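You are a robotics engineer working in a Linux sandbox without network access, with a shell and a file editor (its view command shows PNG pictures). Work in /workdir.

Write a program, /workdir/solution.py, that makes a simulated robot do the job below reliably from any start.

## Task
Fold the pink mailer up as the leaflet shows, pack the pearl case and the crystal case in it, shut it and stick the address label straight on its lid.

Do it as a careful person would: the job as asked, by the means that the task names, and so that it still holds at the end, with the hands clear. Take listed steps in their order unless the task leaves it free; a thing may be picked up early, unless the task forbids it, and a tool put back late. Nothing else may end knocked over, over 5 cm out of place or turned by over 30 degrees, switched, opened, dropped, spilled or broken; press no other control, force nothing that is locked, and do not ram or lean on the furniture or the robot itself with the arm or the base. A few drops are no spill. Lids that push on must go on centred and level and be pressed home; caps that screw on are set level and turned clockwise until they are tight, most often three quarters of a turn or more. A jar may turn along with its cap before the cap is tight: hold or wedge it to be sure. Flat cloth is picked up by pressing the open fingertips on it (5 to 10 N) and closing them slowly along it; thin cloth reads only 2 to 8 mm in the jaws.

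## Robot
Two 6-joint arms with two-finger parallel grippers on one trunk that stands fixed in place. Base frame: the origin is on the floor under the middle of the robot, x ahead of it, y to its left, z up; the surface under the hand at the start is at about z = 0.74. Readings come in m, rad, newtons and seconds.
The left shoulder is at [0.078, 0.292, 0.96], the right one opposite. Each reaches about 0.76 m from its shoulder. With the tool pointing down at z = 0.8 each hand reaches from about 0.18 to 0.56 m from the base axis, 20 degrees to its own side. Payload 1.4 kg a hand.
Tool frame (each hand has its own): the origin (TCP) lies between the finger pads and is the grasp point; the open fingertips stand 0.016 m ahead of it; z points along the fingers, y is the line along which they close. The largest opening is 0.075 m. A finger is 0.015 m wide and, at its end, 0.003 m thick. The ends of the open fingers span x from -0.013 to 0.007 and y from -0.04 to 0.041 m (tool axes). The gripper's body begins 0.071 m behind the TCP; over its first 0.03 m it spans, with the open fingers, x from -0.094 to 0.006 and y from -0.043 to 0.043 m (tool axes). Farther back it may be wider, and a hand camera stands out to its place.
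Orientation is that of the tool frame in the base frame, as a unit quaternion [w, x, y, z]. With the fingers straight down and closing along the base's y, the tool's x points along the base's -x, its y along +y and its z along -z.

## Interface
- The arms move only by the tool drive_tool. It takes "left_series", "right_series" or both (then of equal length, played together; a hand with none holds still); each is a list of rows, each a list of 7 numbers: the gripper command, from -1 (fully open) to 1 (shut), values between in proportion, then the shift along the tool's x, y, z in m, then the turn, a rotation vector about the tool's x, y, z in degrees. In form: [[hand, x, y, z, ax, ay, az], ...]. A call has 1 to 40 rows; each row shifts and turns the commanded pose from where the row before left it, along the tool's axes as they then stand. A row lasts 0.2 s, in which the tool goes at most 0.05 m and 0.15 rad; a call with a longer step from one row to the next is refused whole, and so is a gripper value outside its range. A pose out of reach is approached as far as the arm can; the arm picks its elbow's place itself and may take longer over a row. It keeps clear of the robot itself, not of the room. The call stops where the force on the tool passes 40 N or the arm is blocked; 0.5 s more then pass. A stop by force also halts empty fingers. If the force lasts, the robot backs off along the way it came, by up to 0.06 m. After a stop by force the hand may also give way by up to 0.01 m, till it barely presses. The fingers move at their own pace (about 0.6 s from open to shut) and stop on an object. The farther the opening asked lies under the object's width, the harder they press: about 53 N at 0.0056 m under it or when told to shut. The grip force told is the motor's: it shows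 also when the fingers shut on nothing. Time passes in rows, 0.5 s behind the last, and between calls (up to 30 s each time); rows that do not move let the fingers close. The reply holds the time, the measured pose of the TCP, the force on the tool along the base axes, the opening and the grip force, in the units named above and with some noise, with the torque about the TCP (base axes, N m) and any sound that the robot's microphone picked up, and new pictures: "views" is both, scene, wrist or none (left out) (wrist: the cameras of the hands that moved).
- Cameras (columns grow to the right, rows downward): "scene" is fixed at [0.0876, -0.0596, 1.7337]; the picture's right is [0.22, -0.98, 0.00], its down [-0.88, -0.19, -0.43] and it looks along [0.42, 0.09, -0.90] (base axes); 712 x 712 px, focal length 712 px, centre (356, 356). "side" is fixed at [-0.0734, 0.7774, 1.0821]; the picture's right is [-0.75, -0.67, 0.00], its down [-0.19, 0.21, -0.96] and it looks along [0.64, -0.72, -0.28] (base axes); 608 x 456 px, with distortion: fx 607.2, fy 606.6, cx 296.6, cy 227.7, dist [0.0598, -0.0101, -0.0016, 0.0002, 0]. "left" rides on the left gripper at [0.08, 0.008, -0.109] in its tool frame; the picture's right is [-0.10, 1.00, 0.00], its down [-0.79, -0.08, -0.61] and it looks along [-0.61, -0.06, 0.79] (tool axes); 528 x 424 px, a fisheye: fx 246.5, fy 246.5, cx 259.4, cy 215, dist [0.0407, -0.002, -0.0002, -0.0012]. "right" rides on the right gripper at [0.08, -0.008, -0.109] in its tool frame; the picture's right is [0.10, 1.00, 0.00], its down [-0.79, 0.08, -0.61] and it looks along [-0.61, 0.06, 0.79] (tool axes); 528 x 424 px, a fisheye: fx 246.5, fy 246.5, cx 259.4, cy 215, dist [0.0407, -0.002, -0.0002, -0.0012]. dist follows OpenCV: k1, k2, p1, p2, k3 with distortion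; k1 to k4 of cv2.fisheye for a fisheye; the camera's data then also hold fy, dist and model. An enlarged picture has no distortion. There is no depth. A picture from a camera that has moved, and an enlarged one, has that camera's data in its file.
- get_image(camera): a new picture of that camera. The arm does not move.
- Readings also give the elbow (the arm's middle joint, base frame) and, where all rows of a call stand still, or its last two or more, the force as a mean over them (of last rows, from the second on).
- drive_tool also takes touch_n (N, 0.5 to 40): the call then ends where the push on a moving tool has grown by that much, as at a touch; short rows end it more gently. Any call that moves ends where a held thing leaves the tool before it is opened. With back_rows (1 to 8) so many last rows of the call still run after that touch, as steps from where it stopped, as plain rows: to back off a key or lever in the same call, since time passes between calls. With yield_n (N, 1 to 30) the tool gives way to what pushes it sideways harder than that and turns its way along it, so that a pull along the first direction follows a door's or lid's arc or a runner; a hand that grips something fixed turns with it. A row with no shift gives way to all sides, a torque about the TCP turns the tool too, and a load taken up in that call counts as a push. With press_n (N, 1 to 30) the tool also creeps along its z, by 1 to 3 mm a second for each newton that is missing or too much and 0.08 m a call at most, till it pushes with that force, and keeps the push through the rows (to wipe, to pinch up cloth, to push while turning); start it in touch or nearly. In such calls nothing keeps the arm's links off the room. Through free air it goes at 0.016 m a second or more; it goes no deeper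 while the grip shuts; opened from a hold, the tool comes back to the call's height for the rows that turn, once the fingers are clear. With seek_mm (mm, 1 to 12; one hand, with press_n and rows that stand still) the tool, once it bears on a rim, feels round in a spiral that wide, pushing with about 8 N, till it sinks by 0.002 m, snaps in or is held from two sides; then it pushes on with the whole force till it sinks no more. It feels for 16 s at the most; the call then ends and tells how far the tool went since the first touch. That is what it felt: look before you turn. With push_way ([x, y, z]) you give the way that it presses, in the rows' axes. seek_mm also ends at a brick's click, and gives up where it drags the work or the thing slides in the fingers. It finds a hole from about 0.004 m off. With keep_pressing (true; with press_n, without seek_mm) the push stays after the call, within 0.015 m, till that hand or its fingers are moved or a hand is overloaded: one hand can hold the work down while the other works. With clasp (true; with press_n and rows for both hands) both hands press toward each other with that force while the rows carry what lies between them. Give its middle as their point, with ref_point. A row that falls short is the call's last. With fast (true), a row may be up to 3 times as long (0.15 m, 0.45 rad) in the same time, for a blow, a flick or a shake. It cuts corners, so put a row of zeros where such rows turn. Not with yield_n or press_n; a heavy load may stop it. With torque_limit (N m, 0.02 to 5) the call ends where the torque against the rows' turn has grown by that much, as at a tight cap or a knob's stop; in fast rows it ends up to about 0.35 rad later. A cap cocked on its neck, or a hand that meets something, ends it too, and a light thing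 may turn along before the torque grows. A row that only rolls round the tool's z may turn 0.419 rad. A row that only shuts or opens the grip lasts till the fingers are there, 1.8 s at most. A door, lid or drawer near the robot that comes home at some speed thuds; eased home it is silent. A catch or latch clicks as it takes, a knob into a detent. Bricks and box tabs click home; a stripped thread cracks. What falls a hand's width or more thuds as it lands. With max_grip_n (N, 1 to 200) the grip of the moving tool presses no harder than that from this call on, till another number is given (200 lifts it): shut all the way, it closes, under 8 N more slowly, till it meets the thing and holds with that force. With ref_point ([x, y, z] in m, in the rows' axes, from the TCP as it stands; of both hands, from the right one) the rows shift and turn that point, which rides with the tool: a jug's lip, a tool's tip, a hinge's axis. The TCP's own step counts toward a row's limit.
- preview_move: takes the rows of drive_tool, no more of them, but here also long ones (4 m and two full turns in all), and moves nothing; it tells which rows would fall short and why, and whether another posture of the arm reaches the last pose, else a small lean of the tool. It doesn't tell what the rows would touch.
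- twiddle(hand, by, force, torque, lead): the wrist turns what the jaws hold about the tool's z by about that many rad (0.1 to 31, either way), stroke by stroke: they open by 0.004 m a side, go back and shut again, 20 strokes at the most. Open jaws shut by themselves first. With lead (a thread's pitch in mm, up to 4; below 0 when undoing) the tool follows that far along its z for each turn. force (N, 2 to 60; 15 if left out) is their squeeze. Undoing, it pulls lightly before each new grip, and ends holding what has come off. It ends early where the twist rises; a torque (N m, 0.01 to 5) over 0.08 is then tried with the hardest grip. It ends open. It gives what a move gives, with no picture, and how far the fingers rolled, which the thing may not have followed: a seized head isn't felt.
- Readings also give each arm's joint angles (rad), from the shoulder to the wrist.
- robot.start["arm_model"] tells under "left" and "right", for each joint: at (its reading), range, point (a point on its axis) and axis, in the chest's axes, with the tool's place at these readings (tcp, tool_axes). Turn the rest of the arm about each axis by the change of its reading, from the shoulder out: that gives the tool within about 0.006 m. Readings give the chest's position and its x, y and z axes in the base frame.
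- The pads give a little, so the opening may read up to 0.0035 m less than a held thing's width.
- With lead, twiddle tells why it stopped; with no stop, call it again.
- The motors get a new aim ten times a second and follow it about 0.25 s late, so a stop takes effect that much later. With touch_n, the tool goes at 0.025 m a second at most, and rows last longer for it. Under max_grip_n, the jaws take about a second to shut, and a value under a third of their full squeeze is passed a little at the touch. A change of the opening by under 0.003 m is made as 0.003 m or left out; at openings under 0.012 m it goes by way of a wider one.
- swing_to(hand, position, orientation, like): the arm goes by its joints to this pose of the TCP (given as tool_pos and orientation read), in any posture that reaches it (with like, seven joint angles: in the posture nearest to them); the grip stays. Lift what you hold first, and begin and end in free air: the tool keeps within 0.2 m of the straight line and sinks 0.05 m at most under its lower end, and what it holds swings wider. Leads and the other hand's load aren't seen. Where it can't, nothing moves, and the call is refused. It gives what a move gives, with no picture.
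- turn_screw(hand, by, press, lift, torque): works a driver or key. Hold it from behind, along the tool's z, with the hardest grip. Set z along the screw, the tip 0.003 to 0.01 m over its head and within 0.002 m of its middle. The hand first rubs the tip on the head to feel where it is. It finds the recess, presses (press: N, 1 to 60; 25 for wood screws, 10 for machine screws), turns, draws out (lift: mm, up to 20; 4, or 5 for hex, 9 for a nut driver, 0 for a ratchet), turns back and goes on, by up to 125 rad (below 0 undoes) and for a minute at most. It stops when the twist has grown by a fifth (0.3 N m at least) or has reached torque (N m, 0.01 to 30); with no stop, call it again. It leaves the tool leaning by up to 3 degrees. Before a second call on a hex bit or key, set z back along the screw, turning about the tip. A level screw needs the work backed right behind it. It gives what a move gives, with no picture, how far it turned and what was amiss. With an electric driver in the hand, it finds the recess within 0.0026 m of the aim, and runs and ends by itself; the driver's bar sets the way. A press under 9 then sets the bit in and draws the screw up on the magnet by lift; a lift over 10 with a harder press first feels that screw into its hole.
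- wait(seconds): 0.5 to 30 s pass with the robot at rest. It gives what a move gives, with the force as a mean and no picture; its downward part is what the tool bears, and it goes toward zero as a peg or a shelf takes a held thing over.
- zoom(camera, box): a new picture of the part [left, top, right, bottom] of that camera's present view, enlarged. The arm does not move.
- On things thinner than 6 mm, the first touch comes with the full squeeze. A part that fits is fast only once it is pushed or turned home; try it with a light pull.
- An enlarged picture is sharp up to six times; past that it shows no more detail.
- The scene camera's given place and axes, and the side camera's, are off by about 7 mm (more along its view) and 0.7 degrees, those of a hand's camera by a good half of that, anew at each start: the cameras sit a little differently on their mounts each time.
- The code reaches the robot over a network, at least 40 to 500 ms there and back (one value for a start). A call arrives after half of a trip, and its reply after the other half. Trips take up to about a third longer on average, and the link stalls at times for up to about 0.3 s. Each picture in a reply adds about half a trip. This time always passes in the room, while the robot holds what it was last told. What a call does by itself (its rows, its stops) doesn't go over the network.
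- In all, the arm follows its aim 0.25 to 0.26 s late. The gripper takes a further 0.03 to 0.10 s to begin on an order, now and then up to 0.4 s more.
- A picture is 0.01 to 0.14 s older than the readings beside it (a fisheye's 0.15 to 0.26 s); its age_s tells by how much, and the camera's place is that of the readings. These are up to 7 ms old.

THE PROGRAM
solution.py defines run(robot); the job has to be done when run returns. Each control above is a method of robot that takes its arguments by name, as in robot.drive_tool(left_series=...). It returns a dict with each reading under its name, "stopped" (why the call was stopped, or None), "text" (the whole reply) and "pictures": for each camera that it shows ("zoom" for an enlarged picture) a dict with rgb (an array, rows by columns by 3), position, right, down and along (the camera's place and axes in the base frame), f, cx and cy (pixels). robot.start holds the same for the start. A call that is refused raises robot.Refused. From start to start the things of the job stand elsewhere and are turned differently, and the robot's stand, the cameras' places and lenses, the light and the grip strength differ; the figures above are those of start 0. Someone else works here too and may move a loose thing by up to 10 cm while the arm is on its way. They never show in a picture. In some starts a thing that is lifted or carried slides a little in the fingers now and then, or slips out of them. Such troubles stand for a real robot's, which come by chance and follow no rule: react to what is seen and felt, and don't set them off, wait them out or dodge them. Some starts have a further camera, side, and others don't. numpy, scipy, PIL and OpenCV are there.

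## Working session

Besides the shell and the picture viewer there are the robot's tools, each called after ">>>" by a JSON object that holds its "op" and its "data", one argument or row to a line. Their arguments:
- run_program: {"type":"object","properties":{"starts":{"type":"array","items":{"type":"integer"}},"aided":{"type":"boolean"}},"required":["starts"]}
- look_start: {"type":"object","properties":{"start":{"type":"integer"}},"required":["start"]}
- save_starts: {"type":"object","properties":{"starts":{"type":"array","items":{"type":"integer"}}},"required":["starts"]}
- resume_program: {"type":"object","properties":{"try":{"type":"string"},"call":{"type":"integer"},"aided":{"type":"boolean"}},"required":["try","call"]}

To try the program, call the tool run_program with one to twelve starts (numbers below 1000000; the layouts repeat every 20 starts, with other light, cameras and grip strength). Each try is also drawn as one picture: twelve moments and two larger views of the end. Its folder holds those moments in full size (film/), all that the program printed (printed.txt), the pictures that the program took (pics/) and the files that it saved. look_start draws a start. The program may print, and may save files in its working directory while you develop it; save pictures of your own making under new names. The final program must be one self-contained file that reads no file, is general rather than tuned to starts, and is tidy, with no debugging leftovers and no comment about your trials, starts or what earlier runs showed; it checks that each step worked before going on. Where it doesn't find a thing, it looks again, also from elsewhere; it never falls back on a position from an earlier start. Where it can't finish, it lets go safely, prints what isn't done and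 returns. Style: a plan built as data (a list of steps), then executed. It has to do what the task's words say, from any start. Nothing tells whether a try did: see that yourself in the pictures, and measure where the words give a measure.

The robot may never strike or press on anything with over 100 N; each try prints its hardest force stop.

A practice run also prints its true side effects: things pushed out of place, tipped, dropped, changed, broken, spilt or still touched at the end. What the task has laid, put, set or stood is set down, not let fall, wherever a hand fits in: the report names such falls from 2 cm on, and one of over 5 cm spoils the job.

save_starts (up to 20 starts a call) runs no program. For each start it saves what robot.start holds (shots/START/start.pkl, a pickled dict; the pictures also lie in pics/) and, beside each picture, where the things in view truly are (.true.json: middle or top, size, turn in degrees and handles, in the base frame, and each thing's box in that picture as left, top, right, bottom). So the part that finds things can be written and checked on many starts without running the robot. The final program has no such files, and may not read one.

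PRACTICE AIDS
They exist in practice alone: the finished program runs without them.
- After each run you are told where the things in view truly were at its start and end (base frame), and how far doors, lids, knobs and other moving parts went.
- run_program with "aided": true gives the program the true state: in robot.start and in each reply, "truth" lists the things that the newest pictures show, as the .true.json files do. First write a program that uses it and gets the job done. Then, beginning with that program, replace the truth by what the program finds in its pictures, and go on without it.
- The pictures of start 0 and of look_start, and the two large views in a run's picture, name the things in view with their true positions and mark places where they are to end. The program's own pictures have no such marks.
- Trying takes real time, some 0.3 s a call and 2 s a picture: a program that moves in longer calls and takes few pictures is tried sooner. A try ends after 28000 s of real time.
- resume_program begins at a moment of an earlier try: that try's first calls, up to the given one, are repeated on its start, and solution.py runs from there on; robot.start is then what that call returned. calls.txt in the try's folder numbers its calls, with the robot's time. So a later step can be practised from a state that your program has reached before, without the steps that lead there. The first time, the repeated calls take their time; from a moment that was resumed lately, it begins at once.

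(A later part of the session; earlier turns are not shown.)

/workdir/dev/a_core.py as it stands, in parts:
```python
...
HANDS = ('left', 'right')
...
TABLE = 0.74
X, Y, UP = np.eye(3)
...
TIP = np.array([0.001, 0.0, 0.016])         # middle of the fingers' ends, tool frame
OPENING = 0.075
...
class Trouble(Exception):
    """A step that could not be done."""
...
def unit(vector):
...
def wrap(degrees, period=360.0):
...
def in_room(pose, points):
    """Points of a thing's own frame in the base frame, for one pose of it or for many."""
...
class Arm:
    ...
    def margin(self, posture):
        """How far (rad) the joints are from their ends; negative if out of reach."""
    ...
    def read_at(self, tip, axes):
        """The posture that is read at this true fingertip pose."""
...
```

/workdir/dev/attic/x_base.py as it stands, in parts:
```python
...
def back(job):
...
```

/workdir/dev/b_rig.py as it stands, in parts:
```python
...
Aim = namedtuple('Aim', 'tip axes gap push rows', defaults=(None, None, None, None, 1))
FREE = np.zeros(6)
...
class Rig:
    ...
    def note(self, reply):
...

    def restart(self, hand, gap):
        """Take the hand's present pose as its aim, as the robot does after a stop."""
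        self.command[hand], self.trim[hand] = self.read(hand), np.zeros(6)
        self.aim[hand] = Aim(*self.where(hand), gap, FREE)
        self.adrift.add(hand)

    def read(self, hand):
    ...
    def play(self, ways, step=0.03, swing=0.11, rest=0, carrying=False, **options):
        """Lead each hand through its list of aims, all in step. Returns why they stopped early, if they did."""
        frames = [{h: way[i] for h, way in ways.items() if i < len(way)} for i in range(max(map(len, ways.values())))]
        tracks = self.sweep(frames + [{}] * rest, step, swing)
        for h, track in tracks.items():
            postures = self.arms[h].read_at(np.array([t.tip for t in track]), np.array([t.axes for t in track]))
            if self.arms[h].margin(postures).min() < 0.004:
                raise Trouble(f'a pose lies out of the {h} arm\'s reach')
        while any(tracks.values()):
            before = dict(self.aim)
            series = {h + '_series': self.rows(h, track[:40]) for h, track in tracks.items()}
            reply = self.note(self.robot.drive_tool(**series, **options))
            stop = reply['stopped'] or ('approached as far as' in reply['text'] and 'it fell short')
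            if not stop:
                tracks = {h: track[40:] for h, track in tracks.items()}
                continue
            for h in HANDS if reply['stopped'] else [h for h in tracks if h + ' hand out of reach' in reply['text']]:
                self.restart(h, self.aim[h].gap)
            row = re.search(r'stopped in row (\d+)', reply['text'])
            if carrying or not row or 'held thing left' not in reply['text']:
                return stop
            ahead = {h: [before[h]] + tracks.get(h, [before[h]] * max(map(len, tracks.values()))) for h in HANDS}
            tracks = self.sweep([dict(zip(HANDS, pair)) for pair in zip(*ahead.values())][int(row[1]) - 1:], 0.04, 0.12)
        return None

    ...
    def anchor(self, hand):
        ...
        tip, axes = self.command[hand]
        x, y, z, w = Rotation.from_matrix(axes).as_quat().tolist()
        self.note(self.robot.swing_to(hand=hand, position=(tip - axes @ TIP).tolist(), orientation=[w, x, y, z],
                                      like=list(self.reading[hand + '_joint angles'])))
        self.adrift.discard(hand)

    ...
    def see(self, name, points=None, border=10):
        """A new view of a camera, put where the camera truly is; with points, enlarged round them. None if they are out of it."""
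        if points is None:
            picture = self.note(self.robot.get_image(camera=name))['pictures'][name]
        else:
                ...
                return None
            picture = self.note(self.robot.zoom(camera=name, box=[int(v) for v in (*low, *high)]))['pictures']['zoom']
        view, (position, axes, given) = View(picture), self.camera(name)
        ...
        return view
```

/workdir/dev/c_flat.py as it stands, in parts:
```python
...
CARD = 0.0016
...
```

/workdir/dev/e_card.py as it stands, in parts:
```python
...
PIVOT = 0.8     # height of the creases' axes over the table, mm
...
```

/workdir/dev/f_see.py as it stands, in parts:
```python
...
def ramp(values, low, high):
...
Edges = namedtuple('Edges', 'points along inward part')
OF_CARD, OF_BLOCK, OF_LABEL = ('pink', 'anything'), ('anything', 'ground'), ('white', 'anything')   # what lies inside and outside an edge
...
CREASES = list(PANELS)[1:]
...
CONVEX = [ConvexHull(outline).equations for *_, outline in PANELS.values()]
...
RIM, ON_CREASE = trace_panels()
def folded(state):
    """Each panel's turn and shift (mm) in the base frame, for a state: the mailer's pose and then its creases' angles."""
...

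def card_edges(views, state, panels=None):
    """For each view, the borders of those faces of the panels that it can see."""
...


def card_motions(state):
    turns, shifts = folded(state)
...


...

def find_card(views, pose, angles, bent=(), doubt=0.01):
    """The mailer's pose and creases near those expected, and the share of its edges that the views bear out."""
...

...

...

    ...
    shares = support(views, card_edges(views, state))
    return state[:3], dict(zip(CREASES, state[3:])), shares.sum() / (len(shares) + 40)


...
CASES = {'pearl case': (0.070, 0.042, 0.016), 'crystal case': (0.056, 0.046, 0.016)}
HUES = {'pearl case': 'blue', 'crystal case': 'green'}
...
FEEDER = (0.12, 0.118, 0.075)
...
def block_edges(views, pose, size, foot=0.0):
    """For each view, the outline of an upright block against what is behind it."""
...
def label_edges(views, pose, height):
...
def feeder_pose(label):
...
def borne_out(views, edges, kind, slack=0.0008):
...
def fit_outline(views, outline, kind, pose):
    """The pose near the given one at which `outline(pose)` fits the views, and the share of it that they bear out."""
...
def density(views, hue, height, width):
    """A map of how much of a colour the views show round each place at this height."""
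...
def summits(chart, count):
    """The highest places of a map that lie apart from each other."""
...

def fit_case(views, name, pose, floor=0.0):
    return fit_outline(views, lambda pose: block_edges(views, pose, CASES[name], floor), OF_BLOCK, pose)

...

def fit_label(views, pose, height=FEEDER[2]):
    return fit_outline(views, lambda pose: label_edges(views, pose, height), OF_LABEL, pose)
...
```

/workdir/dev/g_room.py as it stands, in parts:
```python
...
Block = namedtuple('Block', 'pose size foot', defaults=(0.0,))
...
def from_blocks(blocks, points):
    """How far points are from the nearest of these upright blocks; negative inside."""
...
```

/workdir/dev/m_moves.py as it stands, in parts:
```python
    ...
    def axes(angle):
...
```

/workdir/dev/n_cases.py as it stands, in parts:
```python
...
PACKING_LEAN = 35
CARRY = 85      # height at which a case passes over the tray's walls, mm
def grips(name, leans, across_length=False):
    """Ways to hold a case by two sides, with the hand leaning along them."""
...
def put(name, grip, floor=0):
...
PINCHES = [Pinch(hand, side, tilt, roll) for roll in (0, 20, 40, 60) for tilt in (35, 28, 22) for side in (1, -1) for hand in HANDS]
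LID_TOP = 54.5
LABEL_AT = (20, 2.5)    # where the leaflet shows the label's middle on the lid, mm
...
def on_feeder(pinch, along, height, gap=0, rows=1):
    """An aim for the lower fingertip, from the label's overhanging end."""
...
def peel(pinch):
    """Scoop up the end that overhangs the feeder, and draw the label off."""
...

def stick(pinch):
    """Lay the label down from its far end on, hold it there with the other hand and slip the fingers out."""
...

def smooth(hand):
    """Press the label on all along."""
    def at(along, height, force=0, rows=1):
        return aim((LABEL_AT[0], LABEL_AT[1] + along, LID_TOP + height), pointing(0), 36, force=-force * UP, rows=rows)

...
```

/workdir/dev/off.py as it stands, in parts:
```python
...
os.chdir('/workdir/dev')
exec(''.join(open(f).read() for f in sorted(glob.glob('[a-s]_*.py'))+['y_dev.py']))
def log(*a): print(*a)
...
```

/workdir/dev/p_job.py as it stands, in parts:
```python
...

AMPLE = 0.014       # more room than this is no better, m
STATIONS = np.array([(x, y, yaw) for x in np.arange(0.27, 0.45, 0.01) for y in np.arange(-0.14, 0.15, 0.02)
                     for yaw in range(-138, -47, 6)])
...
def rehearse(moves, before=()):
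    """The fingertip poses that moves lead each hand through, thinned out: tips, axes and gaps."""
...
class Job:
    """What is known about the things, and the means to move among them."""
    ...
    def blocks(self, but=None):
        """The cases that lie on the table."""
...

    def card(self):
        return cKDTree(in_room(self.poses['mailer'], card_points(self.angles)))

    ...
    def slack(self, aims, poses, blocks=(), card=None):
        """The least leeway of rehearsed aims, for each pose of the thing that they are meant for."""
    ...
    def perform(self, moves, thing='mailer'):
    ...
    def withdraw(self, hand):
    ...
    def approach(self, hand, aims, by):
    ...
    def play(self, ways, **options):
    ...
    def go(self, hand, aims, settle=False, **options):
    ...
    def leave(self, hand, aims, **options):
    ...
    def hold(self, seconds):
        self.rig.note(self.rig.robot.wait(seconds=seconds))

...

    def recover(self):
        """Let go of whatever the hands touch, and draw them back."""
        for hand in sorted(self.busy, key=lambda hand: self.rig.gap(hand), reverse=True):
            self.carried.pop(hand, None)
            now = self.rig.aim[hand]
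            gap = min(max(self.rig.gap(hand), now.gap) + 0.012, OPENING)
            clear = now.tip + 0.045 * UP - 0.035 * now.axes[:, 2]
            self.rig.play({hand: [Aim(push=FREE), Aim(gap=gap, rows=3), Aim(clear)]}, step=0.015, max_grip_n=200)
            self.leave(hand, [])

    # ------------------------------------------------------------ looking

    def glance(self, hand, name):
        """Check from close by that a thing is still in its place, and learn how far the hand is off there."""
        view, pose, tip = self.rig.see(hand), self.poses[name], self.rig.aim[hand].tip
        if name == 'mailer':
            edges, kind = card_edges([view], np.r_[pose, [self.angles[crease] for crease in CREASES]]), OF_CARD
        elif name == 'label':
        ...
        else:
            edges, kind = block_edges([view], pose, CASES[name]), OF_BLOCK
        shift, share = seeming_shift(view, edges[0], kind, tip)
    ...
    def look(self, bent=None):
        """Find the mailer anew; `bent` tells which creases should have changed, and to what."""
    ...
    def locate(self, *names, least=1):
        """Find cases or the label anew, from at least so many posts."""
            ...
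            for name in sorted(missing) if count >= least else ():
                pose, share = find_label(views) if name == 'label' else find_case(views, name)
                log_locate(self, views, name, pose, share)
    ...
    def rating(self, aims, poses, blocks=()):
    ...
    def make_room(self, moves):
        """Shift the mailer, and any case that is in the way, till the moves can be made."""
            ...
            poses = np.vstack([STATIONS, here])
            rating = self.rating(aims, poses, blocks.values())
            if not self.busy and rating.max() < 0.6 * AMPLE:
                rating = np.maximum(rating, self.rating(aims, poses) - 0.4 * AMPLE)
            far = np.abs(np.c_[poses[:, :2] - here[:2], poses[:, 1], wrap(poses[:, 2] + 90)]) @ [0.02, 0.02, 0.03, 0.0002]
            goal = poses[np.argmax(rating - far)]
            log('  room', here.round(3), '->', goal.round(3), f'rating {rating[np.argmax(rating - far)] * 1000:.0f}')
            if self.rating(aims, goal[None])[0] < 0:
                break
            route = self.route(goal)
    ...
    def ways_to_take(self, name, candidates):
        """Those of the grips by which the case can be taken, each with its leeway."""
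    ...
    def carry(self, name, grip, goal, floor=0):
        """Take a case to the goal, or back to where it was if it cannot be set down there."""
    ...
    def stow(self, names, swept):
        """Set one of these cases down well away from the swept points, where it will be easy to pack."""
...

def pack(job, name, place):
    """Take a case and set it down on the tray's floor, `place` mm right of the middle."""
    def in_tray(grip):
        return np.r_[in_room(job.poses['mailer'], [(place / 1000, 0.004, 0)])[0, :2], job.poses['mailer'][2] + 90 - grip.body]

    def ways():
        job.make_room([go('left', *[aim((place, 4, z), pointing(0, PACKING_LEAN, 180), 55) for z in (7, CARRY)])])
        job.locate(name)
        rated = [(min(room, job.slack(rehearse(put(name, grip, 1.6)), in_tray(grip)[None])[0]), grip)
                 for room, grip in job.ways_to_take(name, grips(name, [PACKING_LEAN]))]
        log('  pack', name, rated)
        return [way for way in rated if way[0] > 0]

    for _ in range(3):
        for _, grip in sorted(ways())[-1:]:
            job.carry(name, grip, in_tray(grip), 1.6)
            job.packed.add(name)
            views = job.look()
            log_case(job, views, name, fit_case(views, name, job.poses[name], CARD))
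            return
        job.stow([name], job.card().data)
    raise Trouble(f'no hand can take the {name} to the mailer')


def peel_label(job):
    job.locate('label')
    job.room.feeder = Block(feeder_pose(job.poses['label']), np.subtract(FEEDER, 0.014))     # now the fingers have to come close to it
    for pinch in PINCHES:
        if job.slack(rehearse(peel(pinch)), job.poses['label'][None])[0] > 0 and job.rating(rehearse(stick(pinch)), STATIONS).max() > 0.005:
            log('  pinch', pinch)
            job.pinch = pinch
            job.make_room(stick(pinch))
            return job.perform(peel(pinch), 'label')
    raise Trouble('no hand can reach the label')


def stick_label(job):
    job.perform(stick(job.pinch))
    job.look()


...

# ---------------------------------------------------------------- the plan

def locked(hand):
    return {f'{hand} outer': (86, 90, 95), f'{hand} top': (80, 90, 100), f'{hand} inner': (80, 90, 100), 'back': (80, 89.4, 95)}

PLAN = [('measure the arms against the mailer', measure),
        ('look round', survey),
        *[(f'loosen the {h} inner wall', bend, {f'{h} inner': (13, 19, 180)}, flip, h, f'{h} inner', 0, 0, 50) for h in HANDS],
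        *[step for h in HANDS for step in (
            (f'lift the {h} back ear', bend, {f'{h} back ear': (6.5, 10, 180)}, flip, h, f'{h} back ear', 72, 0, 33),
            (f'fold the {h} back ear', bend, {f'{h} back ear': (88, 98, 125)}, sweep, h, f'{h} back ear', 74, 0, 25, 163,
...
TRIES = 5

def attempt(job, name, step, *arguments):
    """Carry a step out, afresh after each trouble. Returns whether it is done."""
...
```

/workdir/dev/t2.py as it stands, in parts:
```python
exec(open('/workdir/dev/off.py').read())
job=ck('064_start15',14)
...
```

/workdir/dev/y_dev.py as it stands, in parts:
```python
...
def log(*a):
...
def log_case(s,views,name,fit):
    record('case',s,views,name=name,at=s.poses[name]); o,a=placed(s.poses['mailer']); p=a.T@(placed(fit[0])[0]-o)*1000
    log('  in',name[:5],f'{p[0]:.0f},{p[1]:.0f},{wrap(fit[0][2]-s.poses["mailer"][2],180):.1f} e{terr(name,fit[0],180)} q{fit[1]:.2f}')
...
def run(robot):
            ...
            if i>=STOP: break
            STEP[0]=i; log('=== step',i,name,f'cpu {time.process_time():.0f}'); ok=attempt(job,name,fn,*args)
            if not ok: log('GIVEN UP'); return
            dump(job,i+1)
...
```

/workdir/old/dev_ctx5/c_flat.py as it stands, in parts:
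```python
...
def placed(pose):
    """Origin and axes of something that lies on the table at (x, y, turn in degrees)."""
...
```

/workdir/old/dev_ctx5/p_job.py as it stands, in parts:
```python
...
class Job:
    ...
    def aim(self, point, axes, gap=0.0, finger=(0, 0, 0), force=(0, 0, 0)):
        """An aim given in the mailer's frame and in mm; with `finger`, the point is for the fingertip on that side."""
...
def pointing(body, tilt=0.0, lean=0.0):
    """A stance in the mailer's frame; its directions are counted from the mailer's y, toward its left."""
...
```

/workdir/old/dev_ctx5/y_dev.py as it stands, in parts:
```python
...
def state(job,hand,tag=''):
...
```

View /workdir/runs/066_start15/film.png

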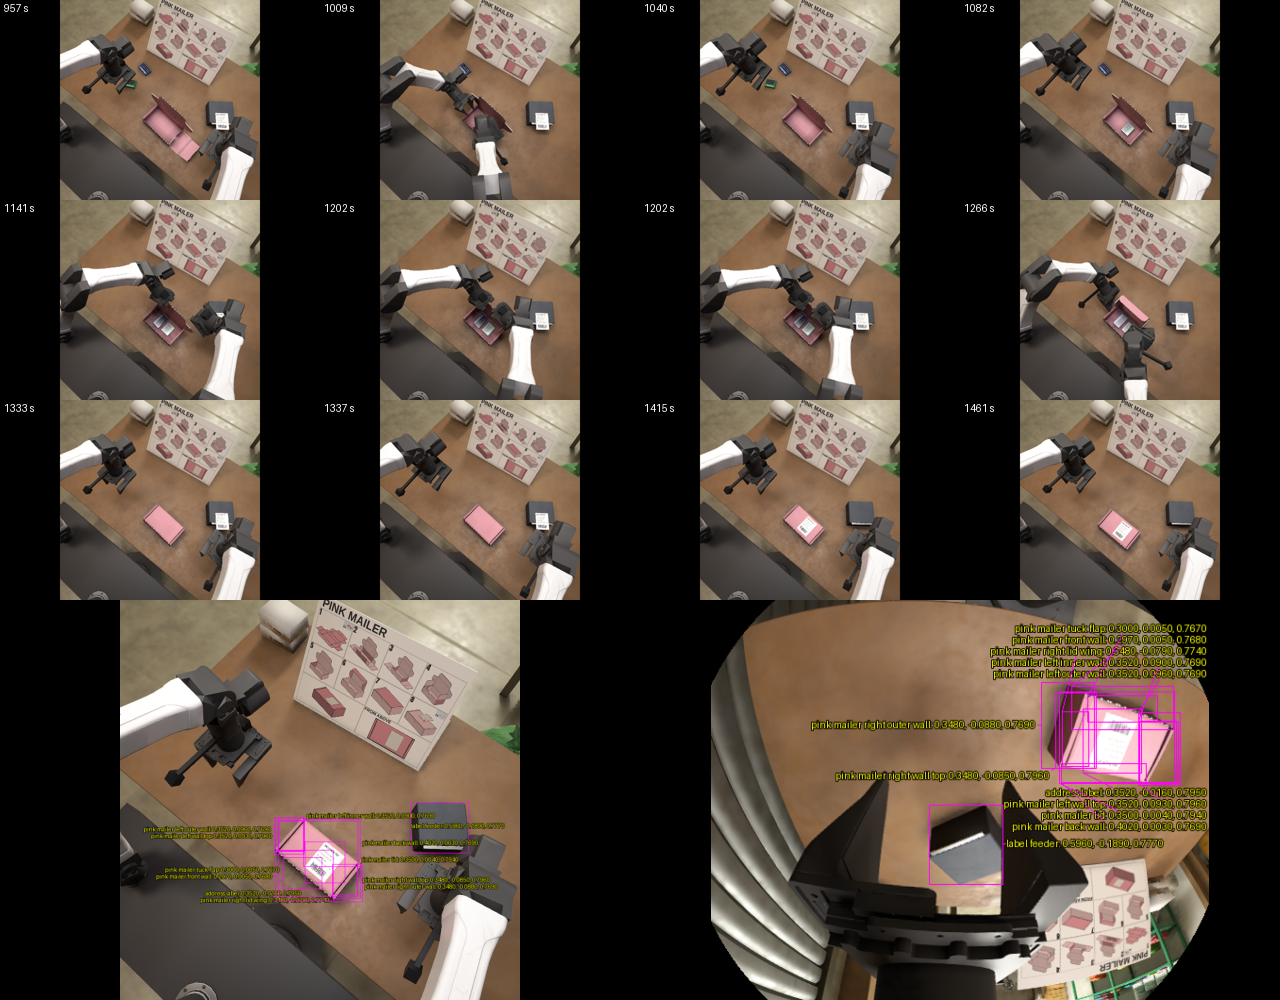

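```bash
cd /workdir/dev; ./snap b
cat > /tmp/e.py <<'EOF'
import sys; sys.path.insert(0,'/workdir/dev'); from ed import *
# occlusion factored out
cut('f_see.py','def card_edges','def card_motions','''def unhidden(view, turns, shifts, points, own=-1):
    """Which points (mm) no panel but their own hides from the view."""
    local = (np.vstack([points, 1000 * view.position]) - shifts[:, None]) @ turns
    share = (PIVOT - local[:, :-1, 2]) / (local[:, -1:, 2] - local[:, :-1, 2] + 1e-9)
    hits = local[:, :-1, :2] + share[..., None] * (local[:, -1:, :2] - local[:, :-1, :2])
    return np.all([(share[i] < 0) | (share[i] > 1) | (own == i) | ((hits[i] @ sides[:, :2].T + sides[:, 2]).max(1) > 0.5)
                   for i, sides in enumerate(CONVEX)], 0)


def card_edges(views, state, panels=None):
    """For each view, the borders of those faces of the panels that it can see."""
    turns, shifts = folded(state)
    plain = np.r_[np.abs(state[3:]), 90][ON_CREASE] > 35
    rim = Edges(*(column[plain if panels is None else plain & panels[RIM.part]] for column in RIM))
    points, along, inward = (np.einsum('nij,nj->ni', turns[rim.part], column) for column in rim[:3])
    normal = turns[rim.part, :, 2]
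    points += shifts[rim.part] + PIVOT * normal
    edges = []
    for view in views:
        eye = 1000 * view.position
        facing = (unit(eye - points) * normal).sum(1)
        face = points + PIVOT * np.sign(facing)[:, None] * normal
        free = (np.abs(facing) > 0.12) & (face[:, 2] > 1000 * TABLE - 1) & ((face - eye) @ view.axes[:, 2] > 20)
        free &= unhidden(view, turns, shifts, face + 2 * inward, rim.part)
        edges.append(Edges(face[free] / 1000, along[free], inward[free], rim.part[free]))
    return edges


''')
cut('f_see.py','def fit_case','def fit_label','''def case_edges(views, name, pose, card):
    """For each view, as much of a case's outline as the card in this state leaves to be seen."""
    outlines, panels = block_edges(views, pose, CASES[name], CARD / 2), folded(card)
    shown = [unhidden(view, *panels, 1000 * edges.points, 0) for view, edges in zip(views, outlines)]
    return [Edges(*(column[free] for column in edges)) for edges, free in zip(outlines, shown)]


def find_case(views, name, card):
    """Where a case lies, and how well the views bear that out."""
    spots = summits(density(views, HUES[name], 0.011, 0.05) * ramp(density(views, 'ground', 0, 0.15), 0.3, 1), 3)
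    fits = [fit_outline(views, lambda pose: case_edges(views, name, pose, card), OF_BLOCK, np.r_[spot, angle])
            for spot in spots for angle in range(0, 180, 20)]
    return max(fits, key=lambda fit: fit[1], default=(None, 0))


''')
sub('f_see.py','''def find_card(views''','''def snapped(angles):
    """The angles with those of a locked side wall, and of what it holds, made exact."""
    angles = dict(angles)
    for side in HANDS:
        if angles[f'{side} outer'] > 85 and abs(angles[f'{side} top'] - 90) < 16 and abs(angles[f'{side} inner'] - 90) < 16:
            angles.update({f'{side} {name}': 89.7 for name in ('outer', 'top', 'inner', 'front ear', 'back ear')})
    return angles


def find_card(views''','return state[:3], dict(zip(CREASES, state[3:])), shares','return state[:3], snapped(zip(CREASES, state[3:])), shares')
sub('p_job.py','''    def card(self):
''','''    def state(self):
        return np.r_[self.poses['mailer'], [self.angles[name] for name in CREASES]]

    def card(self):
''','''card_edges([view], np.r_[pose, [self.angles[crease] for crease in CREASES]]), OF_CARD''','''card_edges([view], self.state()), OF_CARD''',
'''block_edges([view], pose, CASES[name]), OF_BLOCK''','''case_edges([view], name, pose, self.state()), OF_BLOCK''',
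'find_case(views, name)','find_case(views, name, self.state())',
'''    return {f'{hand} outer': (86, 90, 95), f'{hand} top': (80, 90, 100), f'{hand} inner': (80, 90, 100), 'back': (80, 89.4, 95)}''',
'''    return {f'{hand} {name}': (85, 89.7, 95) for name in ('outer', 'top', 'inner')} | {'back': (80, 89.4, 95)}''',
'''        self.rig.note(self.rig.robot.wait(seconds=seconds))''','''        self.rig.call('wait', seconds=seconds)''')
cut('p_job.py','    def recover(self)','    # ------------------------------------------------------------ looking','''    def recover(self):
        """Let go of whatever the hands touch, but not of the label, and draw them back."""
        for hand in sorted(self.busy, key=self.rig.gap, reverse=True):
            now, arm = self.rig.aim[hand], self.rig.arms[hand]
            gap = 0.0 if self.carried.get(hand) == 'label' else min(max(self.rig.gap(hand), now.gap) + 0.012, OPENING)
            ways = now.tip + np.array([(0.045, 0.035), (0.045, 0), (0, 0.035), (0.015, 0)]) @ [UP, -now.axes[:, 2]]
            clear = ways[np.argmax(arm.margin(arm.read_at(ways, np.array([now.axes] * 4))) > 0.01)]
            self.rig.play({hand: [Aim(push=FREE), Aim(gap=gap, rows=3), Aim(clear)]}, step=0.015, max_grip_n=200 if gap else 30)
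            if gap:
                self.carried.pop(hand, None)
            del self.busy[hand]
            self.withdraw(hand)

''')
cut('p_job.py','def pack(job','# ---------------------------------------------------------------- the plan','''def pack(job, name, place):
    """Take a case and set it down on the tray's floor, `place` mm right of the middle."""
    def in_tray(grip):
        return np.r_[in_room(job.poses['mailer'], [(place / 1000, 0.004, 0)])[0, :2], job.poses['mailer'][2] + 90 - grip.body]

    for _ in range(5):
        job.locate(name)
        corners = in_room(job.poses[name], [(x, y, 0) for x in (-0.5, 0.5) for y in (-0.5, 0.5)] * np.array(CASES[name]))
        if from_blocks([Block(job.poses['mailer'], TRAY_FLOOR, -0.01)], corners).max() < 0:
            return job.packed.add(name)
        job.make_room([go('left', *[aim((place, 4, z), pointing(0, PACKING_LEAN, 180), 55) for z in (7, CARRY)])])
        ways = [(min(room, job.slack(rehearse(put(name, grip, 1.6)), in_tray(grip)[None])[0]), grip)
                for room, grip in job.ways_to_take(name, grips(name, [PACKING_LEAN]))]
        room, grip = max(ways, default=(0, None))
        log('  pack', name, room, grip)
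        if room > 0:
            job.carry(name, grip, in_tray(grip), 1.6)
        else:
            job.stow([name], job.card().data)
        job.look()
    raise Trouble(f'the {name} is not in the mailer')


def peel_label(job):
    job.locate('label')
    job.room.feeder = Block(feeder_pose(job.poses['label']), np.subtract(FEEDER, 0.014))     # now the fingers have to come close to it
    for pinch in PINCHES:
        if job.slack(rehearse(peel(pinch)), job.poses['label'][None])[0] > 0 and job.rating(rehearse(stick(pinch)), STATIONS).max() > 0.005:
            break
    else:
        raise Trouble('no hand can reach the label')
    log('  pinch', pinch)
    job.pinch = pinch
    job.make_room(stick(pinch))
    job.perform(peel(pinch), 'label')
    job.busy.clear()
    job.withdraw(pinch.hand)
    views = [job.rig.see(name) for name in (pinch.hand, *job.rig.fixed)]
    share = borne_out(views, label_edges(views, job.poses['label'], FEEDER[2]), OF_LABEL, 0.002)
    log('  note left on feeder', round(share, 2))
    if share > 0.5:
        job.carried.clear()
        raise Trouble('the label is still on its feeder')


def label_on_lid(job):
    """Where on the lid the label lies (mm)."""
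    views, (origin, axes) = job.look(), placed(job.poses['mailer'])
    pose, share = fit_label(views, np.r_[(origin + axes @ np.r_[LABEL_AT, 0] / 1000)[:2], job.poses['mailer'][2]], LID_TOP / 1000)
    log_case(job, views, 'label', (pose, share))
    if share < 0.4:
        raise Trouble('the label is not on the lid')
    return 1000 * (axes.T @ (placed(pose)[0] - origin))[:2]


def stick_label(job):
    if job.carried:
        job.make_room(stick(job.pinch))
        job.perform(stick(job.pinch))
    label_on_lid(job)


def smooth_label(job):
    middle = label_on_lid(job)
    job.make_room(smooth('left', middle))
    job.perform(smooth('left', middle))
    label_on_lid(job)


''')
s=open('p_job.py').read(); s=s[:s.index('def attempt(')]+'''def attempt(job, step, *arguments):
    """Carry a step out, afresh after each trouble. Returns the last trouble, or None if the step is done."""
    for count in range(TRIES):
        try:
            if count and job.room:
                job.recover()
                job.look()
            return step(job, *arguments)
        except Trouble as trouble:
            log('  TROUBLE', trouble)
            last = trouble
    return last


def let_go(job):
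    """Leave everything lying, with the hands clear."""
    job.recover()
    if job.carried:
        job.perform(put_back(job.pinch), 'label')


def run(robot):
    job = Job(robot)
    for done, (name, *step) in enumerate(PLAN):
        trouble = attempt(job, *step)
        if trouble:
            print(f'Could not {name}: {trouble}. Not done: ' + '; '.join(name for name, *_ in PLAN[done:]) + '.')
            attempt(job, let_go)
            return
    print('The mailer is folded, packed, shut and labelled.')
'''; open('p_job.py','w').write(s)
sub('p_job.py',"AMPLE = 0.014 ","TRAY_FLOOR = (0.16, 0.1, 0.02)     # where a case is clear of the wings and the tuck flap\nAMPLE = 0.014 ")
sub('n_cases.py','def smooth(hand):','def smooth(hand, middle):','aim((LABEL_AT[0], LABEL_AT[1] + along, LID_TOP + height), pointing(0), 36','aim((middle[0], middle[1] + along, LID_TOP + height), pointing(0), 36',
'def stick(pinch):','''def put_back(pinch):
    stages = [(35, 90), (35, 60), (28, 35), (19, 15), (15, 2), (15, 2, 10, 3), (0, 0, 10), (-8, 30, 10)]
    yield approach(pinch.hand, on_feeder(pinch, *stages[0]), None)
    yield leave(pinch.hand, *[on_feeder(pinch, *stage) for stage in stages], step=0.005)


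def stick(pinch):''')
sub('b_rig.py','''    def restart(self''','''    def call(self, control, **arguments):
        try:
            return self.note(getattr(self.robot, control)(**arguments))
        except self.robot.Refused as refusal:
            for hand in HANDS:
                self.restart(hand, self.aim[hand].gap)
            raise Trouble(f'{control} was refused: {refusal}') from None

    def restart(self''','self.note(self.robot.drive_tool(**series, **options))',"self.call('drive_tool', **series, **options)",
'''        self.note(self.robot.swing_to(hand=hand, position=(tip - axes @ TIP).tolist(), orientation=[w, x, y, z],
                                      like=list(self.reading[hand + '_joint angles'])))''',
'''        self.call('swing_to', hand=hand, position=(tip - axes @ TIP).tolist(), orientation=[w, x, y, z],
                  like=list(self.reading[hand + '_joint angles']))''',
"self.note(self.robot.get_image(camera=name))","self.call('get_image', camera=name)",
"self.note(self.robot.zoom(camera=name, box=[int(v) for v in (*low, *high)]))","self.call('zoom', camera=name, box=[int(v) for v in (*low, *high)])")
sub('y_dev.py',"ok=attempt(job,name,fn,*args)","ok=not attempt(job,fn,*args)","log('GIVEN UP'); return","log('GIVEN UP'); attempt(job,let_go); return","at=s.poses[name]); o,a","at=fit[0]); o,a")
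sub('dry',"G['Job'].glance=G['log_case']=G['fit_case']=G['fit_label']=lambda *a,**k:0","G['Job'].glance=G['borne_out']=lambda *a,**k:0; G['label_on_lid']=lambda j:np.array([20,2.5])")
EOF
python3 /tmp/e.py; grep -n "robot\." d_cal.py c_flat.py; ./bld; (./dry 15 & ./dry 9; wait)
```

```text
built 121314
15 2:34,2,-90r14 3:30,0,-90r14 5:32,0,-90r14 6:30,0,-90r14 7:32,0,-90r14 8:34,0,-90r14 9:38,0,-90r14 P453,-1,35,0r 21:39,0,-72r14 35s ok
9 2:30,0,-90r14 5:32,0,-90r14 6:30,0,-90r14 7:32,0,-90r14 8:33,2,-90r9 9:36,0,-138r14 Sc 9:36,0,-138r14 10:32,4,-84r13 11:32,0,-96r13 13:39,-2,-90r14 14:39,8,-90r14 Sp 19:39,0,-90r14 P546,-1,35,0r 21:39,0,-72r14 49s ok
```

```bash
cd /workdir/dev; cat > /tmp/e.py <<'EOF'
import sys; sys.path.insert(0,'/workdir/dev'); from ed import *
sub('p_job.py','''            rating = self.rating(aims, poses, blocks.values())
            if not self.busy and rating.max() < 0.6 * AMPLE:
                rating = np.maximum(rating, self.rating(aims, poses) - 0.4 * AMPLE)
            far = np.abs(np.c_[poses[:, :2] - here[:2], poses[:, 1], wrap(poses[:, 2] + 90)]) @ [0.02, 0.02, 0.03, 0.0002]
''','''            far = np.abs(np.c_[poses[:, :2] - here[:2], poses[:, 1], wrap(poses[:, 2] + 90)]) @ [0.02, 0.02, 0.03, 0.0002]
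            rating = self.rating(aims, poses, blocks.values())
            if not self.busy and (rating - far).max() < 0.75 * AMPLE - far.min():
                rating = np.maximum(rating, self.rating(aims, poses) - 0.25 * AMPLE)
''')
EOF
python3 /tmp/e.py; ./bld; ./dryall
```

```text
built 121336
0 2:37,4,-90r14 3:30,0,-90r14 6:30,0,-90r14 7:31,0,-96r14 8:34,0,-90r14 9:38,0,-90r14 P444,1,35,0r 23:37,0,-90r14 32s ok
1 2:31,-2,-102r14 Sp 2:30,0,-90r14 2:30,0,-90r14 5:31,0,-84r14 8:34,-6,-90r14 Sc 8:34,0,-90r14 9:38,0,-90r14 P485,1,35,0r 23:37,0,-90r14 39s ok
2 2:33,-2,-108r10 Sp 2:33,-2,-108r14 3:30,-6,-90r14 3:30,-6,-90r14 4:29,-2,-114r14 5:32,-6,-90r14 8:34,-6,-90r14 9:38,-8,-90r14 11:36,-8,-84r14 13:40,-12,-96r14 T21( no hand can reach the label) T21( no hand can reach the label) T21( no hand can reach the labe
3 2:34,2,-90r14 2:34,2,-90r14 3:30,0,-90r14 5:32,0,-90r14 6:30,0,-90r14 8:34,0,-90r14 9:38,0,-90r14 P453,1,35,0r 23:37,0,-90r14 40s ok
4 2:33,0,-96r14 Sp 2:33,0,-96r14 3:33,0,-78r14 Sc 3:33,0,-78r14 4:30,0,-90r14 5:32,0,-90r14 6:30,0,-90r14 7:32,0,-90r14 8:34,0,-90r14 9:38,-4,-90r13 10:36,6,-90r14 12:36,0,-90r14 13:39,-2,-90r14 14:42,6,-90r14 19:42,0,-90r14 20:40,0,-90r14 T21( no hand can rea
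5 3:30,0,-90r14 5:32,0,-90r14 6:30,0,-90r14 7:32,0,-90r14 8:34,0,-90r13 9:36,-4,-126r14 10:34,0,-90r13 13:39,-2,-90r14 14:39,12,-90r14 Sp 19:39,0,-90r14 P512,1,35,0r 23:37,0,-90r14 49s ok
6 2:31,0,-90r13 2:31,0,-90r13 8:34,0,-90r14 9:38,0,-90r14 Sc P463,1,35,0r 23:37,0,-90r14 28s ok
7 2:30,0,-90r10 Sp 2:30,0,-90r10 Sc 2:30,0,-90r14 2:30,0,-90r14 5:31,0,-84r14 8:31,0,-138r14 9:36,6,-138r9 10:32,6,-78r13 Sc 10:32,6,-78r13 10:32,6,-78r13 11:32,6,-96r13 13:38,-2,-84r13 P540,-1,35,0r 21:43,-2,-78r14 23:37,0,-90r14 61s ok
8 3:30,0,-90r14 5:32,0,-90r14 6:30,0,-90r14 7:32,0,-90r14 8:34,0,-90r14 9:38,0,-90r14 P444,1,35,0r 23:37,0,-90r14 29s ok
9 2:30,0,-90r14 5:32,0,-90r14 6:30,0,-90r14 7:32,0,-90r14 8:33,2,-90r9 9:36,0,-138r14 Sc 9:36,0,-138r14 10:32,4,-84r13 11:32,0,-96r13 13:39,-2,-90r14 14:39,8,-90r14 Sp 19:39,0,-90r14 P546,-1,35,0r 21:39,0,-72r14 59s ok
10 2:29,-2,-96r13 2:29,-2,-96r13 3:30,-2,-90r14 4:28,-2,-90r13 Sc 4:30,0,-90r14 5:32,0,-90r14 6:30,0,-90r14 7:32,0,-90r14 8:34,0,-90r14 9:37,2,-114r14 10:35,0,-90r14 13:39,-2,-90r14 14:37,4,-90r14 P517,-1,22,0r 21:39,0,-72r14 53s ok
11 3:28,2,-72r10 Sp 3:28,2,-72r14 7:32,4,-90r13 8:34,0,-96r14 9:37,0,-114r14 10:38,-2,-108r13 13:40,0,-96r13 14:39,14,-90r14 19:39,0,-90r14 P482,1,35,0r 23:37,0,-90r14 44s ok
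12 2:30,0,-90r14 5:31,0,-84r14 8:33,4,-90r8 9:35,2,-138r4 Sp 9:35,2,-138r4 10:32,2,-84r13 11:32,2,-102r14 12:32,4,-90r14 13:38,-2,-84r13 14:36,8,-90r14 P491,-1,35,0r 21:39,0,-72r14 21:39,0,-72r14 51s ok
13 2:30,0,-90r14 4:30,0,-90r14 5:32,0,-90r14 6:30,0,-90r14 7:32,0,-90r14 8:36,0,-96r14 9:39,0,-90r14 12:34,0,-90r14 Sp 12:37,0,-90r14 13:39,-2,-90r14 P489,-1,35,0r 21:43,-2,-78r14 23:37,0,-90r14 45s ok
14 3:30,0,-90r14 6:30,0,-90r14 7:32,0,-90r14 8:34,0,-90r14 9:38,0,-90r14 P435,1,35,0r 23:37,0,-90r14 30s ok
15 2:34,2,-90r14 3:30,0,-90r14 5:32,0,-90r14 6:30,0,-90r14 7:32,0,-90r14 8:34,0,-90r14 9:38,0,-90r14 P453,-1,35,0r 21:39,0,-72r14 37s ok
16 2:34,2,-90r14 3:30,0,-90r14 5:32,0,-90r14 6:30,0,-90r14 7:32,0,-90r14 8:34,0,-90r14 9:38,0,-90r14 P453,1,35,0r 23:37,0,-90r14 34s ok
17 2:30,0,-90r14 2:30,0,-90r14 7:32,0,-90r14 8:33,2,-126r14 9:36,0,-138r14 10:32,0,-78r13 11:32,0,-96r13 13:39,-4,-90r14 14:39,10,-90r14 Fp 19:39,0,-90r14 P507,1,35,0r 23:37,0,-90r14 50s ok
18 2:30,0,-90r10 Sp 2:30,0,-90r14 5:32,0,-90r14 6:30,0,-90r14 7:31,0,-96r14 8:34,0,-90r14 9:37,2,-90r8 13:40,0,-96r14 Sc P508,1,35,0r 23:37,0,-90r14 36s ok
19 2:30,0,-90r14 5:32,0,-90r14 6:30,0,-90r14 7:32,2,-90r14 8:34,0,-90r14 9:38,0,-90r14 P444,1,35,0r 23:37,0,-90r14 32s ok
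```

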